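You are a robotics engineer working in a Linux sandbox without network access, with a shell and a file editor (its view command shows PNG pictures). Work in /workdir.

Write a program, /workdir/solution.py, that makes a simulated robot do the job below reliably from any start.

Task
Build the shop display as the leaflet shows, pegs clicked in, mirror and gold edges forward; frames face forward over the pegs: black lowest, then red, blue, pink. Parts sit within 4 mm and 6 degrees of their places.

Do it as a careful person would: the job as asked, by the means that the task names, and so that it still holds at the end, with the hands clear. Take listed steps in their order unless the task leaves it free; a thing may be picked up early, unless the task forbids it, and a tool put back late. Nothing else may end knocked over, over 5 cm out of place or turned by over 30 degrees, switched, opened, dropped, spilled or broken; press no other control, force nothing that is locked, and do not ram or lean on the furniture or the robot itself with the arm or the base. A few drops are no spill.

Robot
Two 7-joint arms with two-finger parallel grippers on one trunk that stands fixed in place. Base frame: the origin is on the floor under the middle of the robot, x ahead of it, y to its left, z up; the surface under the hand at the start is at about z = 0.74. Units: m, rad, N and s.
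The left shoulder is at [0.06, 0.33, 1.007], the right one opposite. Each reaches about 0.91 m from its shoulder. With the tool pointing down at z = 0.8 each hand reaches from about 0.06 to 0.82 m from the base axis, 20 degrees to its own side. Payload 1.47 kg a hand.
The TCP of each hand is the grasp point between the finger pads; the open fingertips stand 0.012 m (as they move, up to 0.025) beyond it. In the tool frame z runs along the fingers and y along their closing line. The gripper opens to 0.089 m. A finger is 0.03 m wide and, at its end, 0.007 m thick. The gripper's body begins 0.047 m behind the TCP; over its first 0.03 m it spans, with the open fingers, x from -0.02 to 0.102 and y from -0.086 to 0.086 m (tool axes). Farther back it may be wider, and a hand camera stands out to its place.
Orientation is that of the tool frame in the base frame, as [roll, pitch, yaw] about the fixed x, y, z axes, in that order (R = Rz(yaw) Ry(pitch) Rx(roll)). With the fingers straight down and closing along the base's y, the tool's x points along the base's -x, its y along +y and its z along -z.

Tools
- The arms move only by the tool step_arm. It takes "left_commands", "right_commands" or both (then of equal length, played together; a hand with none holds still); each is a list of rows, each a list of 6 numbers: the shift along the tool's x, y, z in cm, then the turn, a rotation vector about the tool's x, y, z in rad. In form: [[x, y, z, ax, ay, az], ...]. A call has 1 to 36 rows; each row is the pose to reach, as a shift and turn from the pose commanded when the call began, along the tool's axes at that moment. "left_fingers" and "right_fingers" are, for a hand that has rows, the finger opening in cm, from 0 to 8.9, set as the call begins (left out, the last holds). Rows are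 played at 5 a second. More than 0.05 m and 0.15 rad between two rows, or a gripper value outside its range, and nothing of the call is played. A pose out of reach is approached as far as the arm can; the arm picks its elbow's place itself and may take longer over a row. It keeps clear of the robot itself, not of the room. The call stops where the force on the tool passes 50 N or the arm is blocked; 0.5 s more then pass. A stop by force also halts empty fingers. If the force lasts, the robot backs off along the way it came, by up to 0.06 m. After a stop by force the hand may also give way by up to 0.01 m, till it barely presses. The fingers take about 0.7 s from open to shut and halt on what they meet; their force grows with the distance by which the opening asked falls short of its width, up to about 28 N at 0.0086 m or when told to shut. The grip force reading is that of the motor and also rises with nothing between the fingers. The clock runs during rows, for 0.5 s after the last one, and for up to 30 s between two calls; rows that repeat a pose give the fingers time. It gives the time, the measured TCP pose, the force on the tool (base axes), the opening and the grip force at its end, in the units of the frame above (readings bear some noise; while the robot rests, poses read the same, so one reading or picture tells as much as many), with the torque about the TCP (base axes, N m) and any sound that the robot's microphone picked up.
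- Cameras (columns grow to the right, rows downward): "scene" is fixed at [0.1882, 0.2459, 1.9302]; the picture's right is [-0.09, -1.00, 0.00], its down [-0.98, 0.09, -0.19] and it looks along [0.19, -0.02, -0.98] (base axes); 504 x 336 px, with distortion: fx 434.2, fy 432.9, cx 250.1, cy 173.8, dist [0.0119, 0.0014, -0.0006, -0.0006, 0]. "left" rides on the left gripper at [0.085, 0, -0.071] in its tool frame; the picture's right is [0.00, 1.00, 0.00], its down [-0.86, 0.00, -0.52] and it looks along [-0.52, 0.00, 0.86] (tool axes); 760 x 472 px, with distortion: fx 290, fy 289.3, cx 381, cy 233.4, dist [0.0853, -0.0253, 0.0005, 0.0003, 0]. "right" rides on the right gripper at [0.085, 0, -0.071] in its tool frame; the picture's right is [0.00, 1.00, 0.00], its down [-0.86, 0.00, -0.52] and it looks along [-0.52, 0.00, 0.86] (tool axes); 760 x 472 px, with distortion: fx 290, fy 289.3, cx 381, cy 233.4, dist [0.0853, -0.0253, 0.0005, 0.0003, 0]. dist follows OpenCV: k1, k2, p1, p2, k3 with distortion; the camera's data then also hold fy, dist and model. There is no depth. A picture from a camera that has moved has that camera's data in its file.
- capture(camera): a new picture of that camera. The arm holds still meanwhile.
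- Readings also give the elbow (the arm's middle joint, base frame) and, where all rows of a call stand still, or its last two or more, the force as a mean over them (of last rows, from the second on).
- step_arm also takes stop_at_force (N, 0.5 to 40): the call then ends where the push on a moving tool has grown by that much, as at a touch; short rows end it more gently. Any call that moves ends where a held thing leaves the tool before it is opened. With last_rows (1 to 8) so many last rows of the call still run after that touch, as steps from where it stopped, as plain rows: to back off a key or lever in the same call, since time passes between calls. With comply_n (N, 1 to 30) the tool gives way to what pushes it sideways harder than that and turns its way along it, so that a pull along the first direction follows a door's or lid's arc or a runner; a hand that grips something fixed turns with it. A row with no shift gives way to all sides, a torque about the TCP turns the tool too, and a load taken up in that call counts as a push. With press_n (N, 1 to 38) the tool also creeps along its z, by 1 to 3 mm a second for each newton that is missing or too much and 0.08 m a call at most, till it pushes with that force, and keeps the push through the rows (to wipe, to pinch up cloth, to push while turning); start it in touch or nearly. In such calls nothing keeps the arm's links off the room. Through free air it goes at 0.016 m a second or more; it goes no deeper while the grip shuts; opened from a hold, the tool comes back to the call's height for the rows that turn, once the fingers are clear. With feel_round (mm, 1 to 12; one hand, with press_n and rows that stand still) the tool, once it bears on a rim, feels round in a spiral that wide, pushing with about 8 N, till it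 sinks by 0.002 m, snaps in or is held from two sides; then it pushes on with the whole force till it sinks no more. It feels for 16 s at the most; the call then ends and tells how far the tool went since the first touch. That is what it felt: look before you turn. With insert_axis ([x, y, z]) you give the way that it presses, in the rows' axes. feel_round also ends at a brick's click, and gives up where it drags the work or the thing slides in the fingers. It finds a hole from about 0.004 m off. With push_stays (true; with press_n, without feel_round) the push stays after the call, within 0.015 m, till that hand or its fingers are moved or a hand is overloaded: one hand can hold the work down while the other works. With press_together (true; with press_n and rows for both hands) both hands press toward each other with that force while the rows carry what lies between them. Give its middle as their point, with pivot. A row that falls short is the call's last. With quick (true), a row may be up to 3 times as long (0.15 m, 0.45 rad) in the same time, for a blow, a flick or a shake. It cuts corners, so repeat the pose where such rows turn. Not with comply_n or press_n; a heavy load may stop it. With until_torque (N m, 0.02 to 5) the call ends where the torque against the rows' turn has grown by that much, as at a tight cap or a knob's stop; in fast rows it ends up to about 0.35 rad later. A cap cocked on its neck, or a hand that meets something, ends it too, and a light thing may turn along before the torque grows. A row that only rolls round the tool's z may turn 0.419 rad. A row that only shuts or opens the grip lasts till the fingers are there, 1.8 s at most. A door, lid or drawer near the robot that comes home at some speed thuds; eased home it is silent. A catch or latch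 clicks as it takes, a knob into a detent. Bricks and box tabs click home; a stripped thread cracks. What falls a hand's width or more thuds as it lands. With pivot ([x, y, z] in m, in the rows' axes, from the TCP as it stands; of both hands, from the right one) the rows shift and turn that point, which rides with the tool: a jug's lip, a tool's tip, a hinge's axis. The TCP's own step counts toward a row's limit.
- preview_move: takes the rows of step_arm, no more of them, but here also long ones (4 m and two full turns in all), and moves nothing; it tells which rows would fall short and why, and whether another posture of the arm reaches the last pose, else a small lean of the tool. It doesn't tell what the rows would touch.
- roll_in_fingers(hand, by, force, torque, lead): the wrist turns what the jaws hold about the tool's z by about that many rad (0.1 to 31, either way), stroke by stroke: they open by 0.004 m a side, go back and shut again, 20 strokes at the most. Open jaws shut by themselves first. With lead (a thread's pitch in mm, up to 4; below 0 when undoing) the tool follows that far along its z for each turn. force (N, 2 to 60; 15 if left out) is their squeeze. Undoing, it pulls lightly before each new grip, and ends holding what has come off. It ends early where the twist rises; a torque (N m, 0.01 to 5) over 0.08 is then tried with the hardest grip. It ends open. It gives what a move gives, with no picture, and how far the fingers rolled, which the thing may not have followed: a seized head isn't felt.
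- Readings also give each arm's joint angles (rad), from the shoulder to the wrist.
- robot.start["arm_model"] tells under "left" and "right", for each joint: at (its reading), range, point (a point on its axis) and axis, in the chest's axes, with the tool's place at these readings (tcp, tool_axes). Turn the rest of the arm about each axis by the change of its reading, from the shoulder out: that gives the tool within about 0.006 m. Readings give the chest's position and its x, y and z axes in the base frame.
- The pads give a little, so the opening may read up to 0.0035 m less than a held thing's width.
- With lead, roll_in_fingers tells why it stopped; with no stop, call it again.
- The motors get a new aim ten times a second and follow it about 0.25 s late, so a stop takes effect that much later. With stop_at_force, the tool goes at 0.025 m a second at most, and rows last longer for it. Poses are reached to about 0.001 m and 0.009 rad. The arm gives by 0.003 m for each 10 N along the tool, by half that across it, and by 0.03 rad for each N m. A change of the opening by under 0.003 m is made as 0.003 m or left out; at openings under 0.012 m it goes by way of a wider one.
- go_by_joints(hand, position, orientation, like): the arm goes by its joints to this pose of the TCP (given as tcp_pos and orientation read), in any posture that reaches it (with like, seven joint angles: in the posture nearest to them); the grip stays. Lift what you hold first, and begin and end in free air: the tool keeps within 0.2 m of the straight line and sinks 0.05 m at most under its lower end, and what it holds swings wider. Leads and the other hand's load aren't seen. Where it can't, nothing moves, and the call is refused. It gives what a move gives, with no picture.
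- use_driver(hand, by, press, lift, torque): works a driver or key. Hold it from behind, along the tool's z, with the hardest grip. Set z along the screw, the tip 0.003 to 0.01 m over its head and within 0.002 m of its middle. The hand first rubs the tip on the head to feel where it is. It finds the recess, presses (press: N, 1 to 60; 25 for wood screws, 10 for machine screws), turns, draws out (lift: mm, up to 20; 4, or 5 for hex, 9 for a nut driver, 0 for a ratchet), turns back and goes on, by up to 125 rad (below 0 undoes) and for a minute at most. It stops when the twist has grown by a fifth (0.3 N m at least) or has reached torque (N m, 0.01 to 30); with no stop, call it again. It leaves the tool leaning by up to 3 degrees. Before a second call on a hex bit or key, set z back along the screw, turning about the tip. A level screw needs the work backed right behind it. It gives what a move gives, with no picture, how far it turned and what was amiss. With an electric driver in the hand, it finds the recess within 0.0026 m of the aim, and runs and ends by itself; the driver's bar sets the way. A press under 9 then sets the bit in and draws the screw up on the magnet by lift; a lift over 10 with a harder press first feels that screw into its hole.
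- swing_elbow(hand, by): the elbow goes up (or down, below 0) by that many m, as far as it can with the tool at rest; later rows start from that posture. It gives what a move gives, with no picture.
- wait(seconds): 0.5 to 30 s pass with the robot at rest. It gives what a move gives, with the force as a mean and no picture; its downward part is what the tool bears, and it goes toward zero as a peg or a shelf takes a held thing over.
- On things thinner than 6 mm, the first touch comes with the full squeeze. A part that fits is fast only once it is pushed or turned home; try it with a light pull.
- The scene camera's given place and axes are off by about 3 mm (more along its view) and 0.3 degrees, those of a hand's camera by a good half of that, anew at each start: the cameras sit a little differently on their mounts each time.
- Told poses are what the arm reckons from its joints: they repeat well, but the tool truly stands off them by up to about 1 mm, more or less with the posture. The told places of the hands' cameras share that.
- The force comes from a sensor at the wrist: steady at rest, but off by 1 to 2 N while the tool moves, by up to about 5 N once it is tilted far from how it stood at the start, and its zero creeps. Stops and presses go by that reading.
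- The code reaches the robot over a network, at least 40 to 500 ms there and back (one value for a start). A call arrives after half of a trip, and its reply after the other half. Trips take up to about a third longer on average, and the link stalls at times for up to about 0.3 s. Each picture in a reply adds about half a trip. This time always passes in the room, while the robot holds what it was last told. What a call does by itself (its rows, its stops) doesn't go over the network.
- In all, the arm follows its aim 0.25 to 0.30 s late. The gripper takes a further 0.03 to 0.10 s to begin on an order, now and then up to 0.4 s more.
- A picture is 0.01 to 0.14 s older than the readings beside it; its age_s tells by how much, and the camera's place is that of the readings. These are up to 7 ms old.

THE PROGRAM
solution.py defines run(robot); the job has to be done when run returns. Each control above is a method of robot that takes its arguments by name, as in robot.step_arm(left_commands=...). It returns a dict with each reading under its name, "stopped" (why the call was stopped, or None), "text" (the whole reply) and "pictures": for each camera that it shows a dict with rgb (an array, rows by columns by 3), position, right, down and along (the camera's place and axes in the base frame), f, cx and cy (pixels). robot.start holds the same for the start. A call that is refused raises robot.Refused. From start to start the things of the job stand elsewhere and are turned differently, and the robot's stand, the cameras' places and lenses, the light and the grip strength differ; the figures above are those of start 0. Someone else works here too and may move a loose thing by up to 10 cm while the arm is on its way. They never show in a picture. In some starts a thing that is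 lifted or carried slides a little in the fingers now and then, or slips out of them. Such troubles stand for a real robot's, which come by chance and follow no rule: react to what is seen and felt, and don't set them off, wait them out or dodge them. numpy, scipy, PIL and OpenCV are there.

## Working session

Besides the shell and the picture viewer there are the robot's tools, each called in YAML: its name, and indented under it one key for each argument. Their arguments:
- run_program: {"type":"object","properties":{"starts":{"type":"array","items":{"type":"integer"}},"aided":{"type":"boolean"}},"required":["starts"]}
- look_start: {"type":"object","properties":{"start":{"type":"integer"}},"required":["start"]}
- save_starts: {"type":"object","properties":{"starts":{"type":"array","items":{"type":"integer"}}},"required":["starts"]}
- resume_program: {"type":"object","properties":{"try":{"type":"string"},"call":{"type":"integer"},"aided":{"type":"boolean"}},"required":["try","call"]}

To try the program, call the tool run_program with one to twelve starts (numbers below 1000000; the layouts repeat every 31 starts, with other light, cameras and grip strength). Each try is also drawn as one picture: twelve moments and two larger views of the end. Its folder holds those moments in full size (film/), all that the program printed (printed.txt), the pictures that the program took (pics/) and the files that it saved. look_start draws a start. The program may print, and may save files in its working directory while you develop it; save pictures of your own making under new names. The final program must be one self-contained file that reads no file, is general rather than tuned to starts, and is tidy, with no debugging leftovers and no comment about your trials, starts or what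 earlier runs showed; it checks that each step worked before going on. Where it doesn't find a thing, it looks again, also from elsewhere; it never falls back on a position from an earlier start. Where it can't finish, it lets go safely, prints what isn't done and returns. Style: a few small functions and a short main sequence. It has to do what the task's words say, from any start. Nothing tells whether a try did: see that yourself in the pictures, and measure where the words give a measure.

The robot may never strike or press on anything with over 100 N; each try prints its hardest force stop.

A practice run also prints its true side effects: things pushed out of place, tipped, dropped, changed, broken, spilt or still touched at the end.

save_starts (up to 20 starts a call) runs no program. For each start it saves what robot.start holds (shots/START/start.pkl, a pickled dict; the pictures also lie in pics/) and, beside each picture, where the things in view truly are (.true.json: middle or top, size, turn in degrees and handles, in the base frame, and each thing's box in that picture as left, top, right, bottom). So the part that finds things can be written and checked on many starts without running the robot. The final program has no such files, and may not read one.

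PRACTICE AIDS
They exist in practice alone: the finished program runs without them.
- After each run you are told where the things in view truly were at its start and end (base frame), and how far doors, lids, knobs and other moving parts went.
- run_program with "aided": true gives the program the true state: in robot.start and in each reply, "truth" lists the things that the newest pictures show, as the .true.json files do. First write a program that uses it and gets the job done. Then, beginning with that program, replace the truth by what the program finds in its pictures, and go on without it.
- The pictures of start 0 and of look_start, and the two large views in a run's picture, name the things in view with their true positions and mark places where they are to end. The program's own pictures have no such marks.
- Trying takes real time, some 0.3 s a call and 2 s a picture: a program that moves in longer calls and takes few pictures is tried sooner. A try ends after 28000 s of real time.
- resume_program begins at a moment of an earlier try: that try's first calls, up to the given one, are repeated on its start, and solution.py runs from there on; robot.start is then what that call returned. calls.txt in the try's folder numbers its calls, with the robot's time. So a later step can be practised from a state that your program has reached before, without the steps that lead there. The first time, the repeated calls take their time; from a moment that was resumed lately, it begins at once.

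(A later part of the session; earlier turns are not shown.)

```bash
cd /workdir && wc -l src/* && cat src/d_parts.py src/e_bench.py
```

```text
   223 src/a_geometry.py
   313 src/b_vision.py
   288 src/c_arms.py
   177 src/d_parts.py
   329 src/e_bench.py
   198 src/f_plans.py
   293 src/g_skills.py
   162 src/h_run.py
  1983 total


# ---------------------------------------------------------------- how each part is held and where it goes

GRASP = np.dtype([('tool', float, (4, 4)), ('entry', float, (4, 4)), ('at', float, 3), ('width', float), ('opening', float),
                  ('cost', float), ('taking', BOX, 15), ('leaving', BOX, 15)])
RELEASE = 7 * MM


def swept_hand(width, opening):
    """The room that the gripper needs to go from one opening to the other."""
    hand = joined([gripper(opening), gripper(width)[:2]])
    hand['half'][6:-2] += 2 * MM
    return hand


def pinches(at, across, down, width, depth, cost=0, tilts=(0, 22, -22, 45, -45, 62, -62), lean=(0, 0, 0), spare=12):
    """Grasps about a point of a part (mm, degrees): the pads close across it and reach so deep beyond it.

    Each tilt turns the tool about its closing line. With a lean, the fingers come round the part askew, and
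    the part turns to them as they close.
    """
    at, width, depth, opening = np.multiply(at, MM), width * MM, depth * MM, min(width + spare, 88) * MM
    grasps = []
    for tilt, side in itertools.product(np.radians(tilts), (1, -1)):
        sin, cos, back = abs(math.sin(tilt)) + 1e-9, math.cos(tilt), np.cross(across, down) * (1 if tilt >= 0 else -1)
        along, edge = cos * down - sin * back, cos * back + sin * down
        corner = at + depth * down + back * (min(depth * cos / sin, 0.03 * cos) - min(depth * sin / cos, 0.03 * sin)) / 2
        tool = pose_of(np.cross(side * across, along), side * across, along, corner - 0.015 * edge - tip_of(width) * along)
        entry = turn_about(at, np.radians(lean)) @ tool
        grasps.append((tool, entry, at, width, opening, cost + tilt ** 2 + length(np.radians(lean)) * 5,
                       moved(swept_hand(width, opening), entry), moved(swept_hand(width, width + RELEASE), tool)))
    return np.array(grasps, GRASP)


def panel_grasps():
    faces = [pinches(at, X, -Z, 5, depth, cost) for at, depth, cost in (
        ((0, 20, 78), 22, 0), ((0, 20, 80), 12, 0.5), ((0, 64, 100), 20, 1), ((0, -14, 54), 14, 1.5))]
    edges = [pinches(at, across, way * X, width, 1.3, cost, (0, 25, -25, 45, -45)) for way in (1, -1)
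             for at, across, width, cost in (((0, -36, 33.5), Z, 67, 1), ((0, 100, 140), Y, 22, 4), ((0, -86, 19.5), Z, 39, 5))]
    return faces + edges


def shelf_grasps():
    deep = [pinches((x, 0, 2.5), Y, way * Z, 48, 9, abs(x) / 50, spare=14) for way in (1, -1) for x in (0, 28, -28, 68, -68)]
    flat = [pinches((x, 0, 2.5), Y, way * Z, 48, 1.3, 2 + abs(x) / 50, (0, 25, -25, 45, -45)) for way in (1, -1) for x in (0, 45, -45)]
    leaning = [pinches((0, 0, 2.5), Y, way * Z, 48, 6, 0.5, (0, 22, -22), (lean, 0, 0), 16) for way in (1, -1) for lean in (10, -10)]
    faces = [pinches((x, -14 * way, 2.5), Z, way * Y, 5, 10, 3, (0, 45, -45)) for way in (1, -1) for x in (0, 55, -55)]
    return deep + flat + leaning + faces


def peg_grasps():
    sides = (X, Y, unit(X + Y), unit(X - Y))
    upright = [pinches((0, 0, 15), across, -Z, 13, depth, cost, (0,)) for across in sides for depth, cost in ((7.5, 0), (5.5, 1))]
    by_stem = [pinches((0, 0, -6.4), X, -Y, 13, 5.2, 0, (0,)), *(pinches((0, 0, 5), across, Z, 13, 3.6, 1, (0,)) for across in sides)]
    lying = [pinches((0, 0, 11), across, -Y, width, 5.2, cost, (0, 25, -25, 45, -45, 60, -60), (0, lean, 0), 16)
             for across, width, cost in ((X, 13, 0), (Z, 21, 1)) for lean in (0, 22, -22)]
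    in_a_gap = [pinches(11 * Z + aside * np.cross(across, Y), across, -Y, width, 5.2, 2, (0, 14, -14), (0, lean, 0), 16)
                for across, width in ((X, 13), (Z, 21)) for lean in (0, 11, -11, 22, -22) for aside in (4, -4, 8, -8)]
    return upright + by_stem + lying + in_a_gap


def mirror_grasps():
    faces = [pinches((x, 0, 88), Y, -Z, 4, 14, abs(x) / 60) for x in (0, 40, -40)]
    ends = [pinches((72 * way, 0, 70), Y, -way * X, 4, 12, 2, (0, 22, -22, 40, -40)) for way in (1, -1)]
    return faces + ends + [pinches((0, 0, 116.5), X, way * Y, 60, 0.8, 2, (0,)) for way in (1, -1)]


def sign_grasps(long, thick, high):
    faces = [pinches((x * long, 0, high - below), Y, -Z, thick, depth, abs(x) + cost)
             for x in (0, 0.3, -0.3) for below, depth, cost in ((10, high - 24, 0), (4, 3, 1.5))]
    leaning = [pinches((x * long, 0, high - 12), Y, -Z, thick, 8, abs(x), (0, 30, -30), (lean, 0, 0), 14 + 0.35 * abs(lean))
               for x in (0, 0.3, -0.3) for lean in (25, -25, 45, -45) if thick > 10]
    edges = [pinches((x * long, 0, high / 2), Z, way * Y, high, thick / 2 - 1.2, 1 + abs(x), (0, 25, -25, 45, -45))
             for x in (0, 0.3, -0.3) for way in (1, -1)]
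    return faces + leaning + edges + [pinches((0.3 * way * long, 0, 8), Y, Z, thick, 6, 2, (0, 45, -45)) for way in (1, -1)]


def frame_grasps():
    top = [pinches((x, y, 30), Y, -Z, width, depth, cost, spare=10)
           for x, y, width, depth, cost in ((32, 5.5, 19, 16, 0.3), (0, 7, 24, 8, 1), (-36, 9.5, 28, 14, 1))]
    end = [pinches((x, 4, 24), Y, -Z, width, 10, cost, tilts, spare=11)
           for x, width, cost, tilts in ((54, 15.5, -1, (-35, -50, -65)), (64, 13.5, -0.5, (-62, -68, -75)))]
    leaning = [pinches((x, y, 28), Y, -Z, width, 8, 1, (0, 30, -30), (lean, 0, 0), 12 + 0.35 * abs(lean))
               for x, y, width in ((36, 5, 18), (-36, 9.5, 28)) for lean in (25, -25, 45, -45)]
    flat = [pinches((x, y, 23.3), Z, way * Y, 45.7, depth, 2, (0, 25, -25), (lean, 0, 0))
            for x in (34.4, -34.4) for way, y, depth, lean in ((-1, -3, 0.6, 0), (1, -2.5, 5, 0), (1, -2.5, 4, 20))]
    foot = [pinches((x, -2, 5), Y, Z, 5, 6, 2, (0, 25, -25), (lean, 0, 0), 16) for x in (28, -28) for lean in (0, -25)]
    return top + end + leaning + flat + foot


@dataclass(eq=False)
class Kind:
    """A sort of thing: its shape, how it can lie, how it is held, and how it goes into its seat."""
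    name: str
    shape: Shape
    lies: tuple = ((0, 0, 0),)  # The turns (degrees) in which it rests on the bench; it is put aside in the first.
    twins: tuple = ((0, 0, 0),)  # The turns that leave it as it is.
    grasps: list = ()
    depth: float = 0  # How far it sinks into or over what takes it (mm).
    sidestep: float = 0  # How far in front of its seat it comes down (mm).
    drop: float = 0  # How far above its seat it is let go, for want of room for the fingers (mm).
    blank: tuple = ()  # Spans along x and z of a patch of its face that has print only when it is upside down (mm).
    push: float = 12  # The force to feel it home with; none for what is only set down.
    wobble: float = 0.008  # How much it may stand askew between the pads.

    def __post_init__(self):
        turns = pose(turn=np.radians(self.lies))
        self.resting = pose(np.outer(TABLE - place(turns, self.shape.corners)[..., 2].min(1), Z)) @ turns
        self.twins = np.array([turn_about(self.shape.centre, turn) for turn in np.radians(self.twins)])
        self.face = np.eye(3)[np.ptp(self.shape.corners, axis=0).argmin()]
        self.hull = box('grey', *np.c_[self.shape.corners.min(0), self.shape.corners.max(0)] / MM)
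        grasps = np.concatenate([np.zeros(0, GRASP), *self.grasps])
        self.grasps = grasps[clearance(grasps['taking'][:, :-2], self.shape.boxes) > 2 * MM] if len(grasps) else grasps

    def nearest_rest(self, where):
        return np.argmax(self.resting[:, 2, :3] @ where[2, :3])


FLAT, TWO_SIDED = ((90, 0, 0), (-90, 0, 0)), ((0, 0, 0), (0, 0, 180))
FRAME_LIES = [(turn, 0, 0) for turn in (0, 90, -75, -110, -147)]
KINDS = {kind.name: kind for kind in (
    Kind('plinth', PLINTH),
    Kind('side panel', PANEL, ((0, 90, 0), (0, -90, 0)), grasps=panel_grasps(), depth=12),
    Kind('shelf', SHELF, grasps=shelf_grasps(), depth=5, sidestep=4),
    Kind('peg', PEG, (FLAT[0], (180, 0, 0)), [(0, 0, turn) for turn in range(0, 360, 30)], peg_grasps(), depth=5, push=5),
    Kind('mirror', MIRROR, FLAT, grasps=mirror_grasps(), depth=34),
    Kind('header', HEADER, ((0, 0, 0), *FLAT), TWO_SIDED, sign_grasps(150, 12, 40), depth=12, blank=((-31, -25), (13, 27)), push=8),
    Kind('name plate', PLATE, FLAT, TWO_SIDED, sign_grasps(100, 4, 34), depth=6, drop=4, blank=((-38, 38), (12, 16)), push=8),
    *(Kind(f'{paint} frame', shape, FRAME_LIES, grasps=frame_grasps(), depth=16, push=0, wobble=0.08)
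      for paint, shape in FRAMES.items()))}


@dataclass(eq=False)
class Thing:
    kind: Kind
    pose: np.ndarray
    lost: bool = False
    fallen: bool = False
    missing: bool = False

    def __post_init__(self):
        self.origin, self.shunned = self.pose, np.zeros((2, len(self.kind.grasps)))

    def boxes(self):
        return moved(self.kind.shape.boxes, self.pose)

    def centre(self):
        return place(self.pose, self.kind.shape.centre)


@dataclass(eq=False)
class Seat:
    """A place in the display, in the plinth's frame, with the seats that bear it and the thing that is in it."""
    kind: Kind
    at: np.ndarray
    on: list
    thing: Thing = None
    clicked: bool = True

    def __post_init__(self):
        self.shunned = np.zeros((2, len(self.kind.grasps)))


def leaflet_seats():
    """The plinth's seat and then all others in the order of the leaflet."""
    def seat(name, at, *on):
        return Seat(KINDS[name], pose(np.multiply(at, MM)), list(on))

    plinth = seat('plinth', (0, 0, 0))
    panels = [seat('side panel', (x, 9, 8), plinth) for x in (78, -78)]
    shelves = [seat('shelf', (0, 50 * k - 77, 42 + 28 * k), *panels) for k in range(4)]
    pegs = [seat('peg', (0, 50 * k - 88, 42 + 28 * k), shelves[k]) for k in range(4)]
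    mirror = seat('mirror', (0, 109, 124), *panels)
    signs = [seat('header', (0, 109, 224), mirror), seat('name plate', (0, -116, 10), plinth)]
    frames = [seat(f'{paint} frame', (0, 50 * k - 86.3, 47 + 28 * k), shelves[k], pegs[k]) for k, paint in enumerate(FRAMES)]
    return [plinth, *panels, *shelves, *pegs, mirror, *signs, *frames]


# ---------------------------------------------------------------- keeping track of the bench

TOP = box('table', (-300, 1500), 1500, (0, TABLE / MM))
BASES = moved(cylinder('white', 112, (0, 1100)), pose([(0.06, 0.33, 0), (0.06, -0.33, 0)])).ravel()
SEEN = 0.3  # The share of its edges from which a thing counts as seen.
STOCK = (  # Things that are looked for together, each with its place in the group (mm).
    [(KINDS['plinth'], (0, 0, 0))],
    [(Kind('mirror rack', MIRROR_RACK), (0, 0, 0)), (KINDS['mirror'], (0, 0, 4)), (KINDS['name plate'], (0, -72, 6))],
    [(Kind('panel rack', PANEL_RACK), (0, 0, 0)), *((KINDS['side panel'], (x, 0, 4)) for x in (-24, 24))],
    [(Kind('rails', RAILS), (0, 0, 0)), *((KINDS['shelf'], (0, 78 * k - 117, 12)) for k in range(4))],
    [(Kind('leaflet', LEAFLET), (0, 0, 0))],
    [(Kind('carton', CARTON), (0, 0, 0))],
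    [(Kind('dish', DISH), (0, 0, 0))])
SINGLES = ['header', *(f'{paint} frame' for paint in FRAMES), *['peg'] * 4]
IN_RACK = {'header': pose((0, 0, TABLE + 6 * MM)), 'peg': pose((0, 0, TABLE + 12 * MM))}


@functools.cache
def shape_of(*seats):
    return Shape(*(moved(seat.kind.shape.boxes, seat.at) for seat in seats))


class Bench:
    """The arms, the things as they were last seen, and the seats of the display."""

    def __init__(self, robot):
        self.arms = [Arm(robot, side) for side in ('left', 'right')]
        self.seats, self.things, self.outline, self.site = leaflet_seats(), [], None, None

    @property
    def plinth(self):
        return self.seats[0].thing

    def other(self, arm):
        return self.arms[arm is self.arms[0]]

    def built(self):
        return [seat for seat in self.seats if seat.thing]

    def parts(self):
        return [thing for thing in self.things if len(thing.kind.grasps)]

    def loose(self, kind=None):
        """The parts that are not in the display yet, of one kind or of all; those in sight and near come first."""
        seated = [seat.thing for seat in self.seats]
        things = [thing for thing in self.parts() if thing not in seated and kind in (None, thing.kind)]
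        return sorted(things, key=lambda thing: (thing.lost, thing.pose[0, 3]))

    def boxes(self, *without):
        return joined(thing.boxes() for thing in self.things if thing not in without and not thing.missing)

    def obstacles(self, arm):
        return joined([TOP, BASES, self.boxes(*(each.held for each in self.arms)), self.other(arm).boxes()])

    def sighted(self, thing):
        """The shape by which a thing is seen, and the boxes of all else. The plinth is seen with what is built on it."""
        if thing is not self.plinth:
            return thing.kind.shape, self.boxes(thing)
        firm = [seat for seat in self.built() if seat.kind.push]
        return shape_of(*firm), self.boxes(*(seat.thing for seat in firm))

    def note(self, thing, where):
        thing.pose, thing.lost, thing.missing = where, False, False
        if thing is self.plinth:
            for seat in self.built():
                seat.thing.pose = where @ seat.at

    def enter(self, seat, thing):
        seat.thing, thing.pose, thing.lost = thing, self.plinth.pose @ seat.at, False

    def look(self, arm):
        other = self.other(arm)
        return arm.view(arm.picture(), arm.pose, [moved(gripper(other.width), other.pose)])

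    def move(self, arm, goal, opening=None):
        """Takes a hand to a pose in free air. Its fingers narrow on the way, but widen only there."""
        change, path = 0 if opening is None else opening - arm.width, arm.route(goal, self.obstacles(arm))
        if path is None or not arm.follow(path, opening if change < -MM else None):
            raise NoWay(f'the {arm.side} hand found no way')
        if change > MM:
            arm.set_fingers(opening)

    def park(self, arm):
        """Takes an arm out of the way, straight up first if it finds no other way, and puts its posture right."""
        if not arm.parked():
            try:
                self.move(arm, arm.rest())
            except NoWay:
                self.move(arm, raised(arm.aim, max(0.05, 1.05 - arm.aim[2, 3])))
                arm.straighten(self.obstacles(arm))
                self.move(arm, arm.rest())
        if arm.astray() > 0.5:
            arm.straighten(self.obstacles(arm))

    def travel(self, arm, goal, opening=None):
        """Moves a hand with the other one out of its way; if need be, from high above the goal or from its place of rest."""
        if not self.other(arm).held:
            with contextlib.suppress(NoWay):
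                self.park(self.other(arm))
        if arm.astray() > 1:
            arm.straighten(self.obstacles(arm))
        with contextlib.suppress(NoWay):
            return self.move(arm, goal, opening)
        with contextlib.suppress(NoWay):
            self.move(arm, raised(goal, max(0.08, 1.08 - goal[2, 3])), opening)
            arm.straighten(self.obstacles(arm))
            return self.move(arm, goal, opening)
        self.park(arm)
        self.move(arm, goal, opening)


def overview(bench):
    """Views of the whole bench from high above it, by each empty hand; later ones are taken from other places."""
    views, first = [], bench.outline is None
    for arm, inner, outer in zip(bench.arms[::-1], (-0.03, 0.25), (-0.28, 0.55)):
        shots = []
        for x, y, outward in () if arm.held else ((0.42, outer, 0.4), (0.66, outer, 0.65), (0.66, inner, 0.65), (0.42, inner, 0.4)):
            aside = 0 if first else RANDOM.uniform(-0.12, 0.12)
            with contextlib.suppress(NoWay):
                bench.travel(arm, pointing_down(x, y + aside, 1.1, outward), 0.089)
                shots.append((arm.picture(), arm.pose))
        if first:
            arm.calibrate([picture for picture, _ in shots])
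        views += [arm.view(*shot) for shot in shots]
    return views


def levelled(shape, where, rest, level=TABLE):
    """The pose nearest to this one in which a shape rests in this way on a top at this height."""
    up, drop = where[:3, :3] @ rest[2, :3], level - TABLE + (place(rest, shape.centre) - place(where, shape.centre))[2]
    return nudged(where, shape.centre, np.r_[drop * Z, unit(np.cross(up, Z)) * math.acos(min(1, up[2]))])


def untwisted(shape, where):
    """The pose itself or, for a round thing, the pose with its y axis turned up or to the left."""
    aim = (Z if abs(where[2, 2]) < 0.9 else Y) @ where[:3, :3]
    return where @ pose(turn=math.atan2(aim[0], aim[1]) * -Z) if shape is PEG else where


def settled(bench, thing, where):
    """The pose in which a thing lies exactly on the top below it, if it nearly does."""
    kind, where, centre = thing.kind, untwisted(thing.kind.shape, where), place(where, thing.kind.shape.centre)
    level = centre[2] - cast(centre, -Z[None], joined([TOP, bench.boxes(thing, *bench.loose())]))[0][0]
    flat = levelled(kind.shape, where, kind.resting[kind.nearest_rest(where)], max(level, TABLE))
    rise = (place(flat, kind.shape.centre) - centre)[2]
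    return flat if offset(flat, where)[1] < 0.15 + 4.5 * MM / kind.shape.size and -10 * MM < rise < 5 * MM else where


def survey(bench, views):
    """Finds all things; those that don't show are marked as lost, to be looked for again."""
    bench.outline = bench_outline(views)

    def search(shape, resting, area):
        play = Play(shape.size / 20, 0.2, MM, 0.004)
        found = find(shape, views, bench.boxes(), resting[None], play, lambda points: within(area, points) > 0.005)
        return replace(found, pose=levelled(shape, found.pose, resting))

    groups = {}
    for enough in (0.6, 0.5, SEEN, -1):
        for group in (group for group in STOCK if group[0][0].name not in groups):
            places = [pose(np.multiply(at, MM)) for _, at in group]
            shape = Shape(*(moved(kind.shape.boxes, at) for (kind, _), at in zip(group, places)))
            found = search(shape, pose(TABLE * Z), bench.outline)
            if found.share * min(1, found.matched / 40) > enough:
                things = [Thing(kind, found.pose @ at, enough < 0) for (kind, _), at in zip(group, places)]
                groups[group[0][0].name], bench.things = things[0], bench.things + things
    bench.seats[0].thing, rack = groups['plinth'], groups['mirror rack']
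    for name in SINGLES:
        thing, area = Thing(KINDS[name], None), cv2.convexHull(corners(rack.boxes())[0, :, :2].astype('f4'))[:, 0]
        found = search(thing.kind.shape, thing.kind.resting[0], bench.outline)
        if name in IN_RACK:
            racked = search(thing.kind.shape, IN_RACK[name], area)
            found = racked if racked.share > SEEN and racked.worth > 0.5 * found.worth else found
        thing.pose, thing.lost = settled(bench, thing, found.pose), found.share < SEEN
        bench.things.append(thing)


def level_play(shape):
    return Play(3 * MM, 6 * MM / shape.size, 0.25 * MM, 0.3 * MM / shape.size)


def track(bench, thing, views, far=0.006):
    """Measures a thing again near its last place. It is lost if the views should show it there and don't."""
    shape, others = bench.sighted(thing)
    starts = [settled(bench, thing, thing.pose)] if thing is bench.plinth else [thing.pose, turned_round(shape, thing.pose)]
    found = refit(shape, views, others, starts, level_play(shape), Play(far, (0.028 / shape.size) ** 2 + far, 0, 0))
    if found.share > SEEN:
        bench.note(thing, untwisted(shape, found.pose))
    elif found.expected > 10:
        thing.lost = True


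def track_held(bench, arm, aside=None):
    """Measures how the held thing sits between the pads, where it may have slid, and gives the views.

    The other hand looks at it from aside as well if that is asked for or, unless it is declined, in doubt.
    """
    thing, views = arm.held, [bench.look(arm)]
    shape, wobble, others, expected = thing.kind.shape, thing.kind.wobble, bench.boxes(thing), arm.pose @ arm.grip
    slack = min(2.5 * MM, shape.size / 20)
    firm, free, roam = (Play(shift, turn, wobble * 0.04, wobble, arm.pose[:3, 1])
                        for shift, turn in ((0.3 * MM, 0.002), (slack, 0.015), (7 * MM, 0.05)))
    stayed, slid = (fit(shape, views, others, expected, play) for play in (firm, free))
    found = slid if slid.share > stayed.share + 0.04 else stayed
    doubt = shape is not PEG and (found.share < 1.5 * SEEN or offset(found.pose, expected, shape.centre)[0] > 1.3 * slack)
    if aside or aside is None and doubt:
        with contextlib.suppress(Trouble):
            views.append(look_at(bench, place(expected, shape.corners), 0.15 + shape.size / 2, views))
            found = refit(shape, views, others, [expected], replace(free, turn=0.04), roam)
            bench.park(bench.other(arm))
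    if found.share > SEEN:
        thing.pose, arm.grip = found.pose, inverse(arm.pose) @ found.pose
    return views


def look_at(bench, points, distance, earlier):
    """A view of these points from a side that shows them and that the earlier views were not taken from."""
    centre, count, choices = points.mean(0), 300, []
    points = RANDOM.permutation(points)[:24]
    sizes, axes = np.linalg.svd(points - centre)[1:]
    faces = unit(1 / (sizes + MM))[:, None] * axes
    leans = np.clip(RANDOM.normal(size=(count, 3)) * (0.4, 0.4, 0), -0.75, 0.75)
    turns = pose(turn=leans) @ pose(turn=np.outer(RANDOM.uniform(0, 2 * math.pi, count), Z)) @ pointing_down(0, 0, 0)
    sights = np.outer(distance + 0.14 * RANDOM.random(count) ** 3, unit(Z - 0.15 * Y))
    for arm in (arm for arm in bench.arms if not arm.held):
        other = bench.other(arm)
        obstacles = joined([TOP, BASES, bench.boxes(), *[other.boxes()] * bool(other.held)])
        tools = pose(centre - place(turns @ arm.mount, sights[:, None])[:, 0]) @ turns
        (joints, reached), eyes = arm.chain.solve(tools), place(tools, arm.mount[:3, 3])
        reached &= (clearance(arm.bodies(joints), obstacles) > 0.029) & (tools[:, 0, 3] > 0.24)
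        for tool, angles, eye, cost in zip(tools[reached], joints[reached], eyes[reached], strain(joints[reached])):
            way, far = unit(eye - centre), length(eye - centre)
            hidden = cast(eye, points - eye, obstacles)[0] < 1 - 0.025 / far
            hidden = np.mean(hidden | (cast(eye, points - eye, moved(gripper(other.width), other.pose))[0] < bool(other.held)))
            alike = sum(max(0, 0.9 - length(way - unit(view.camera[:3, 3] - centre))) for view in earlier)
            cost += 0.4 * (np.abs(angles - arm.joints).max() + 3 * arm.parked()) + 3 * far / distance
            choices.append((cost + 6 * hidden + 5 * alike + 2 * abs(way[2] - 0.8) - 4 * length(faces @ way), arm, tool))
    for _, arm, tool in sorted(choices, key=lambda choice: choice[0])[:4]:
        with contextlib.suppress(NoWay):
            bench.travel(arm, tool)
            return bench.look(arm)
    raise Trouble('no place to look from')


def look_round(bench, points, distance, count=2):
    views = []
    for _ in range(count):
        views.append(look_at(bench, points, distance, views))
    return views


def bearers(boxes):
    """The bench and those of these boxes that are wide enough for something to lie on."""
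    return joined([TOP, boxes[np.where(np.abs(boxes['pose'][:, 2, :3]) < 0.5, boxes['half'], 1).min(1) > 5 * MM]])


def tumbled(kind, tops):
    """Ways in which a dropped thing may lie on these boxes: flat, or askew against something."""
    count = 600
    askew = RANDOM.random((count, 1)) < 0.4
    poses = pose(turn=RANDOM.normal(size=(count, 3)) * 0.5 * askew) @ RANDOM.choice(np.r_[kind.resting, [np.eye(4)]], count)
    levels = np.where(RANDOM.random(count) < 0.5, TABLE, RANDOM.choice(corners(tops)[..., 2].max(1), count))
    return pose(np.outer(levels - place(poses, kind.shape.corners)[..., 2].min(1), Z)) @ poses


def right_way_up(kind, where, views):
    """The pose of a sign or that pose upside down, whichever has less print on the sign's blank patch."""
    across, up = np.meshgrid(*(np.linspace(*span, 24) * MM for span in kind.blank))
    patch = np.dstack([across, np.full_like(up, kind.shape.corners[:, 1].min()), up])

    def ink(sign, view):
        facing = min(sign @ kind.twins, key=lambda twin: twin[:3, 1] @ (view.camera - twin)[:3, 3])
        return sample(view.rgb.min(2), view.project(place(facing, patch))[0]).std()

    return min(where, where @ turn_about(kind.shape.centre, math.pi * Y), key=lambda sign: sum(ink(sign, view) for view in views))


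def measure(bench, thing, guess, views):
    """The fit of a part that may lie anyhow. It is taken to lie flat on something unless the views speak against that."""
    kind, shape, others = thing.kind, thing.kind.shape, bench.boxes(thing)
    play, roam = Play(4 * MM, 8 * MM / shape.size, 6 * MM, 6 * MM / shape.size), Play(6 * MM, (0.028 / shape.size) ** 2, 3 * MM, 0.1)
    found = refit(shape, views, others, [guess, turned_round(shape, guess)], play, roam)
    where, tops = untwisted(shape, found.pose), bearers(others)
    found.pose = raised(where, max(0, TABLE - place(where, shape.corners)[:, 2].min()))
    for level in corners(tops[clearance(tops[:, None], moved(kind.hull, where)) < 0.008])[..., 2].max(1):
        flat = levelled(shape, where, kind.resting[kind.nearest_rest(where)], level)
        if np.less(offset(flat, where, shape.centre), (0.009, 0.12 + 1.5 * roam.turn)).all():
            flat = refit(shape, views, others, [flat, turned_round(shape, flat)], level_play(shape), replace(roam, lift=0, tilt=0))
            found = replace(flat, pose=untwisted(shape, flat.pose)) if flat.worth > 0.8 * found.worth else found
    return replace(found, pose=right_way_up(kind, found.pose, views)) if kind.blank else found


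def search_round(bench, thing, views, radius, wrong):
    """The best fit of a lost thing so near its last place, as it stood or else tumbled, but not at the wrong places."""
    (shape, others), last = bench.sighted(thing), thing.centre()
    tops = bearers(others)
    tops = tops[clearance(tops[:, None], moved(box('grey', 0, 0, 1000), pose(last)), radius) < radius]

    def inside(points):
        gaps = clearance(moved(box('grey', 0, 0, 0), pose(points)), tops, shape.size / 2)
        apart = length(points[:, None] - np.reshape(wrong, (-1, 3))).min(1, initial=1)
        near = (length((points - last)[:, :2]) < radius) & (within(bench.outline, points) > 0)
        return near & (apart > 0.02) & (gaps > -2 * MM) & (gaps < shape.size / 2.01)

    level, free = Play(shape.size / 20, 0.2, MM, 0.004), Play(shape.size / 20, 0.2, 0.005, 0.3)
    fits = [fit(shape, views, others, thing.pose, level), find(shape, views, others, thing.pose[None], level, inside)]
    fits += [find(shape, views, others, tumbled(thing.kind, tops), free, inside) for _ in range(8 * (thing is not bench.plinth))]
    return max(fits, key=lambda found: found.worth * inside(place(found.pose[None], shape.centre))[0])


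def seek(bench, thing):
    """Looks for a lost thing round its last place, then all over the bench, and makes sure of it from nearby."""
    (shape, others), wrong = bench.sighted(thing), []
    for radius in (0.16, 2, 0.3, 2):
        ground = np.r_[thing.centre()[:2], TABLE + 0.02] + SIGNS * (0.05, 0.05, 0)
        views = overview(bench) if radius > 1 else look_round(bench, ground, 0.2 + radius * 0.7)
        for _ in range(2):
            guess = search_round(bench, thing, views, radius, wrong)
            if guess.share < 0.6 * SEEN:
                break
            near = look_round(bench, place(guess.pose, shape.corners), 0.15 + shape.size / 2)
            found = fit(shape, near, others, guess.pose, level_play(shape)) if thing is bench.plinth else measure(bench, thing, guess.pose, near)
            if found.share > 1.2 * SEEN:
                return bench.note(thing, found.pose)
            wrong.append(place(guess.pose, shape.centre))
    thing.missing = True
    raise Trouble(f'the {thing.kind.name} is nowhere to be seen')
```

```bash
cd /workdir && cat src/f_plans.py
```

```text
# ---------------------------------------------------------------- choosing hands and grasps

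HOVER = 0.05
HANDOVER_COST, ASIDE_COST = 7, 5


@dataclass
class Hold:
    arm: Arm
    grasp: np.void


@dataclass
class Plan:
    """How a thing is picked, and either where it is put aside or how it gets to its seat."""
    cost: float = math.inf
    first: Hold = None
    spot: np.ndarray = None
    twin: np.ndarray = None
    second: Hold = None
    meeting: np.ndarray = None


def way_out(tools):
    """The steepest way up along the pads."""
    return unit(Z - tools[..., 2:3, 1] * tools[..., :3, 1] - 0.02 * tools[..., :3, 2])


def hold_costs(arms, places, grasps, taking, obstacles):
    """By arm, place and grasp: the cost of taking or leaving a part there; infinite where the hand can't."""
    tools = (places[:, None] @ grasps['entry' if taking else 'tool']).reshape(-1, 4, 4)
    hands = moved(grasps['taking' if taking else 'leaving'], places[:, None]).reshape(len(tools), -1)
    lowest = hands['pose'][..., 2, 3] - (np.abs(hands['pose'][..., 2, :3]) * hands['half']).sum(-1)
    live, gaps, ways = np.flatnonzero(lowest.min(1) > TABLE + 0.5 * MM), np.full(len(tools), 6 * MM), way_out(tools)
    for rise in (0, 0.008, 0.018, 0.032, HOVER):
        if len(live):
            gaps[live] = np.minimum(gaps[live], clearance(moved(hands[live], pose(rise * ways[live])), obstacles, 6 * MM))
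            live = live[gaps[live] > 0.5 * MM]
    costs = np.full((len(arms), len(tools)), math.inf)
    for row, arm in zip(costs, arms if len(live) else ()):
        joints, reached = arm.chain.solve(tools[live])
        above, reached_above = arm.chain.solve(pose(HOVER * ways[live]) @ tools[live])
        reached &= reached_above & (np.abs(above - joints).max(1) < 0.8) & (np.abs(above[:, 6]) < arm.chain.high[6] - 0.07)
        reached &= clearance(arm.chain.links(joints), joined([TOP, BASES, obstacles]), MM) > 0
        row[live[reached]] = (np.maximum(strain(joints), strain(above)) + 3 * (1 - gaps[live] / (6 * MM)) ** 2)[reached]
    return costs.reshape(len(arms), len(places), -1) + grasps['cost']


def cheapest(costs, count):
    """The indices of the lowest finite costs."""
    order = np.argsort(costs, axis=None)[:count]
    return list(zip(*np.unravel_index(order[np.isfinite(costs.ravel()[order])], costs.shape)))


class Seating:
    """For each arm and grasp: what it costs to get the held part into its seat, if need be by the other hand."""

    def __init__(self, bench, seat, site, obstacles):
        self.grasps, twins = seat.kind.grasps, seat.kind.twins
        costs = hold_costs(bench.arms, site @ seat.at @ twins, self.grasps, False, obstacles) + seat.shunned[:, None]
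        self.twins, self.direct = twins[costs.argmin(1)], costs.min(1)
        self.costs, self.takers = self.direct.copy(), np.full(self.direct.shape, -1)
        square = np.abs(self.grasps['entry'] - self.grasps['tool']).max((1, 2)) < 1e-6
        for hand, taker in cheapest(np.where(square, self.direct, math.inf), 24):
            gaps = clearance(self.grasps['leaving'], self.grasps['taking'][taker], 6 * MM)
            apart = self.grasps['tool'][:, :3, 2] @ self.grasps['tool'][taker, :3, 2] < 0.4
            costs = HANDOVER_COST + self.direct[hand, taker] + self.grasps['cost'] + 3 * (1 - gaps / (6 * MM)) ** 2
            better = apart & (gaps > 0.9 * MM) & (costs < self.costs[1 - hand])
            self.costs[1 - hand, better], self.takers[1 - hand, better] = costs[better], taker


def meeting_place(bench, thing, first, second):
    """A low pose of the part, over a clear piece of the bench, in which both hands can hold it; or None."""
    count, holds = 400, (first, second)
    backs = [-hold.grasp['tool'][:3, 2] for hold in holds]
    across = unit(backs[0] - backs[1]) * first.arm.sign
    up = unit(np.cross(np.cross(across, backs[0] + backs[1] + 0.01 * first.grasp['tool'][:3, 0]), across))
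    upright = inverse(pose_of(np.cross(across, up), across, up, thing.kind.shape.centre))
    places = pose(RANDOM.uniform((0.33, -0.25, 0.79), (0.62, 0.25, 1.08), (count, 3)), RANDOM.normal(size=(count, 3)) * 0.35) @ upright
    obstacles, centres = joined([TOP, bench.boxes(thing), BASES]), place(places, thing.kind.shape.centre)
    below = moved(box('grey', 50, 50, (0, 100)), pose(centres * (1, 1, 0) + TABLE * Z))
    costs = 12 * centres[:, 2] - 30 * clearance(below, obstacles[1:], 0.06) + 30 * np.maximum(0, 0.15 - within(bench.outline, centres))
    costs[clearance(moved(thing.kind.shape.boxes, places), obstacles) < 0.025] = math.inf
    links = []
    for hold in holds:
        tools = places @ hold.grasp['tool']
        for back in (HOVER, 0):
            joints, reached = hold.arm.chain.solve(tools @ pose(-back * Z))
            bodies = np.hstack([moved(hold.grasp['taking'], pose(-back * tools[:, :3, 2]) @ places), hold.arm.chain.links(joints)])
            costs += np.where(reached & (clearance(bodies, obstacles) > 0.025), strain(joints, 1) / 2, math.inf)
        links.append(hold.arm.chain.links(joints, 0))
    return next((places[k] for k, in cheapest(costs, 30) if clearance(links[0][[k]], links[1][k])[0] > 0.02), None)


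def plan_seating(bench, thing, picks, seating):
    for hand, grasp in cheapest(picks + seating.costs, 4):
        first, taker = Hold(bench.arms[hand], seating.grasps[grasp]), seating.takers[hand, grasp]
        plan = Plan((picks + seating.costs)[hand, grasp], first, twin=seating.twins[hand, grasp])
        if taker >= 0:
            plan.second, plan.twin = Hold(bench.arms[1 - hand], seating.grasps[taker]), seating.twins[1 - hand, taker]
            plan.meeting = meeting_place(bench, thing, first, plan.second)
        if taker < 0 or plan.meeting is not None:
            return plan
    return Plan()


def free_spots(bench, thing, resting, obstacles, count):
    """Poses like the resting one on clear pieces of the bench, away from its edge."""
    hull, tries = thing.kind.hull, 25 * count
    at = RANDOM.uniform(np.r_[bench.outline.min(0), 0], (0.78, bench.outline[:, 1].max(), 0), (tries, 3))
    spots = pose(at, np.outer(RANDOM.uniform(0, 2 * math.pi, tries), Z)) @ pose(-resting[:3, 3] * (1, 1, 0)) @ resting
    spots = spots[within(bench.outline, place(spots, corners(hull)[0])).min(1) > 0.035]
    return spots[clearance(moved(hull, spots), obstacles) > 0.025][:count]


def plan_resting(bench, thing, picks, seating, later, resting):
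    now, grasps = bench.boxes(thing), thing.kind.grasps
    firsts = np.unique([grasp for row in picks for grasp, in cheapest(row, 8)])
    spots = free_spots(bench, thing, resting, joined([now, later]), 160)
    if not len(firsts) or not len(spots):
        return Plan()
    puts = hold_costs(bench.arms, spots, grasps[firsts], False, now) + picks[:, None, firsts]
    keep = [k for k, in cheapest(puts.min((0, 2)) + 3 * RANDOM.random(len(spots)), 70)]
    from_above = grasps['entry'][:, :3, 2] @ resting[2, :3] < -0.2
    seconds = np.unique([grasp for row in seating.costs for grasp, in cheapest(np.where(from_above, row, math.inf), 14)])
    if not keep or not len(seconds):
        return Plan()
    onward = (hold_costs(bench.arms, spots[keep], grasps[seconds], True, later) + seating.costs[:, None, seconds]).min((0, 2))
    edge = 20 * np.maximum(0, 0.12 - within(bench.outline, spots[keep, :3, 3]))
    costs = ASIDE_COST + puts[:, keep] + (onward + edge + length((spots[keep] - thing.pose)[:, :2, 3]))[:, None]
    for hand, spot, grasp in cheapest(costs, 1):
        return Plan(costs[hand, spot, grasp], Hold(bench.arms[hand], grasps[firsts[grasp]]), spots[keep[spot]])
    return Plan()


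def plan_aside(bench, thing, picks, seating, later):
    """Puts a thing where it can be taken to its seat from, with the later obstacles round it."""
    rests = thing.kind.resting[list({0, thing.kind.nearest_rest(thing.pose)})]
    return min((plan_resting(bench, thing, picks, seating, later, resting) for resting in rests), key=lambda plan: plan.cost)


def pick_costs(bench, thing, obstacles):
    return hold_costs(bench.arms, thing.pose[None], thing.kind.grasps, True, obstacles)[:, 0] + thing.shunned


def best_plan(bench, thing, seating):
    obstacles = bench.boxes(thing)
    picks = pick_costs(bench, thing, obstacles)
    plan = plan_seating(bench, thing, picks, seating)
    if plan.cost > picks.min() + ASIDE_COST + seating.costs.min() + 2:
        plan = min(plan, plan_aside(bench, thing, picks, seating, obstacles), key=lambda each: each.cost)
    return plan


def display_before(bench, seat, site):
    """The boxes of all that will stand in the display when this seat's turn comes."""
    return joined(moved(each.kind.shape.boxes, site @ each.at) for each in bench.seats[:bench.seats.index(seat)])


def reach_costs(bench, sites):
    """For each pose of the plinth: how much harder than need be the seats above the side panels are to reach."""
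    costs, fixtures = np.zeros(len(sites)), bench.boxes(bench.plinth, *bench.parts())
    for seat in bench.seats[:2:-1]:
        grasps, live = seat.kind.grasps, np.isfinite(costs)
        grasps = grasps[clearance(moved(grasps['leaving'], seat.at), display_before(bench, seat, np.eye(4)), MM) > 0.5 * MM]
        grasps = grasps[np.argsort(grasps['cost'])[:60]]
        if live.any():
            costs[live] += hold_costs(bench.arms, sites[live] @ seat.at, grasps, False, fixtures).min((0, 2)) - grasps['cost'][0]
    return costs


def swept_plinth(bench, site):
    """The room that the plinth needs on its way to a site."""
    return moved(bench.plinth.kind.hull, straight(bench.plinth.pose, site, 0.025)).ravel()


def choose_site(bench):
    """Where to build: None for where the plinth stands, or a nearer place if some seats are hard to reach from there."""
    here, count = settled(bench, bench.plinth, bench.plinth.pose), 2000
    stay = reach_costs(bench, here[None])[0]
    if stay < 5:
        return None
    steps = RANDOM.uniform((-0.22, -0.08, 0, 0, 0, -0.35), (0, 0.08, 0, 0, 0, 0.35), (count, 6)) * RANDOM.random((count, 1)) ** 0.5
    if bench.site is not None:
        steps[0] = np.r_[(bench.site - here)[:3, 3], turn_of(bench.site @ inverse(here))]
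    ways = nudged(here, np.zeros(3), steps[:, None] * np.linspace(0.2, 1, 5)[:, None])
    sweeps, hull = moved(bench.plinth.kind.hull, ways)[..., 0], corners(bench.plinth.kind.hull)[0]
    free = clearance(sweeps, bench.boxes(bench.plinth, *bench.parts())) > 6 * MM
    free &= within(bench.outline, place(ways[:, -1], hull)).min(1) > 0.02
    order = np.argsort((steps[:, 0] + 0.08 * RANDOM.random(count)) - (np.arange(count) == 0))
    picked = order[free[order]][:400:5]
    if not len(picked):
        return None
    crowd = sum(clearance(sweeps[picked], thing.boxes()) < 0.012 for thing in bench.loose() if not thing.lost)
    costs = reach_costs(bench, ways[picked, -1]) + 20 * length(steps[picked, :3]) + 12 * np.abs(steps[picked, 5]) + 2 * crowd
    return ways[picked[costs.argmin()], -1] if costs.min() + 3 < stay else None
```

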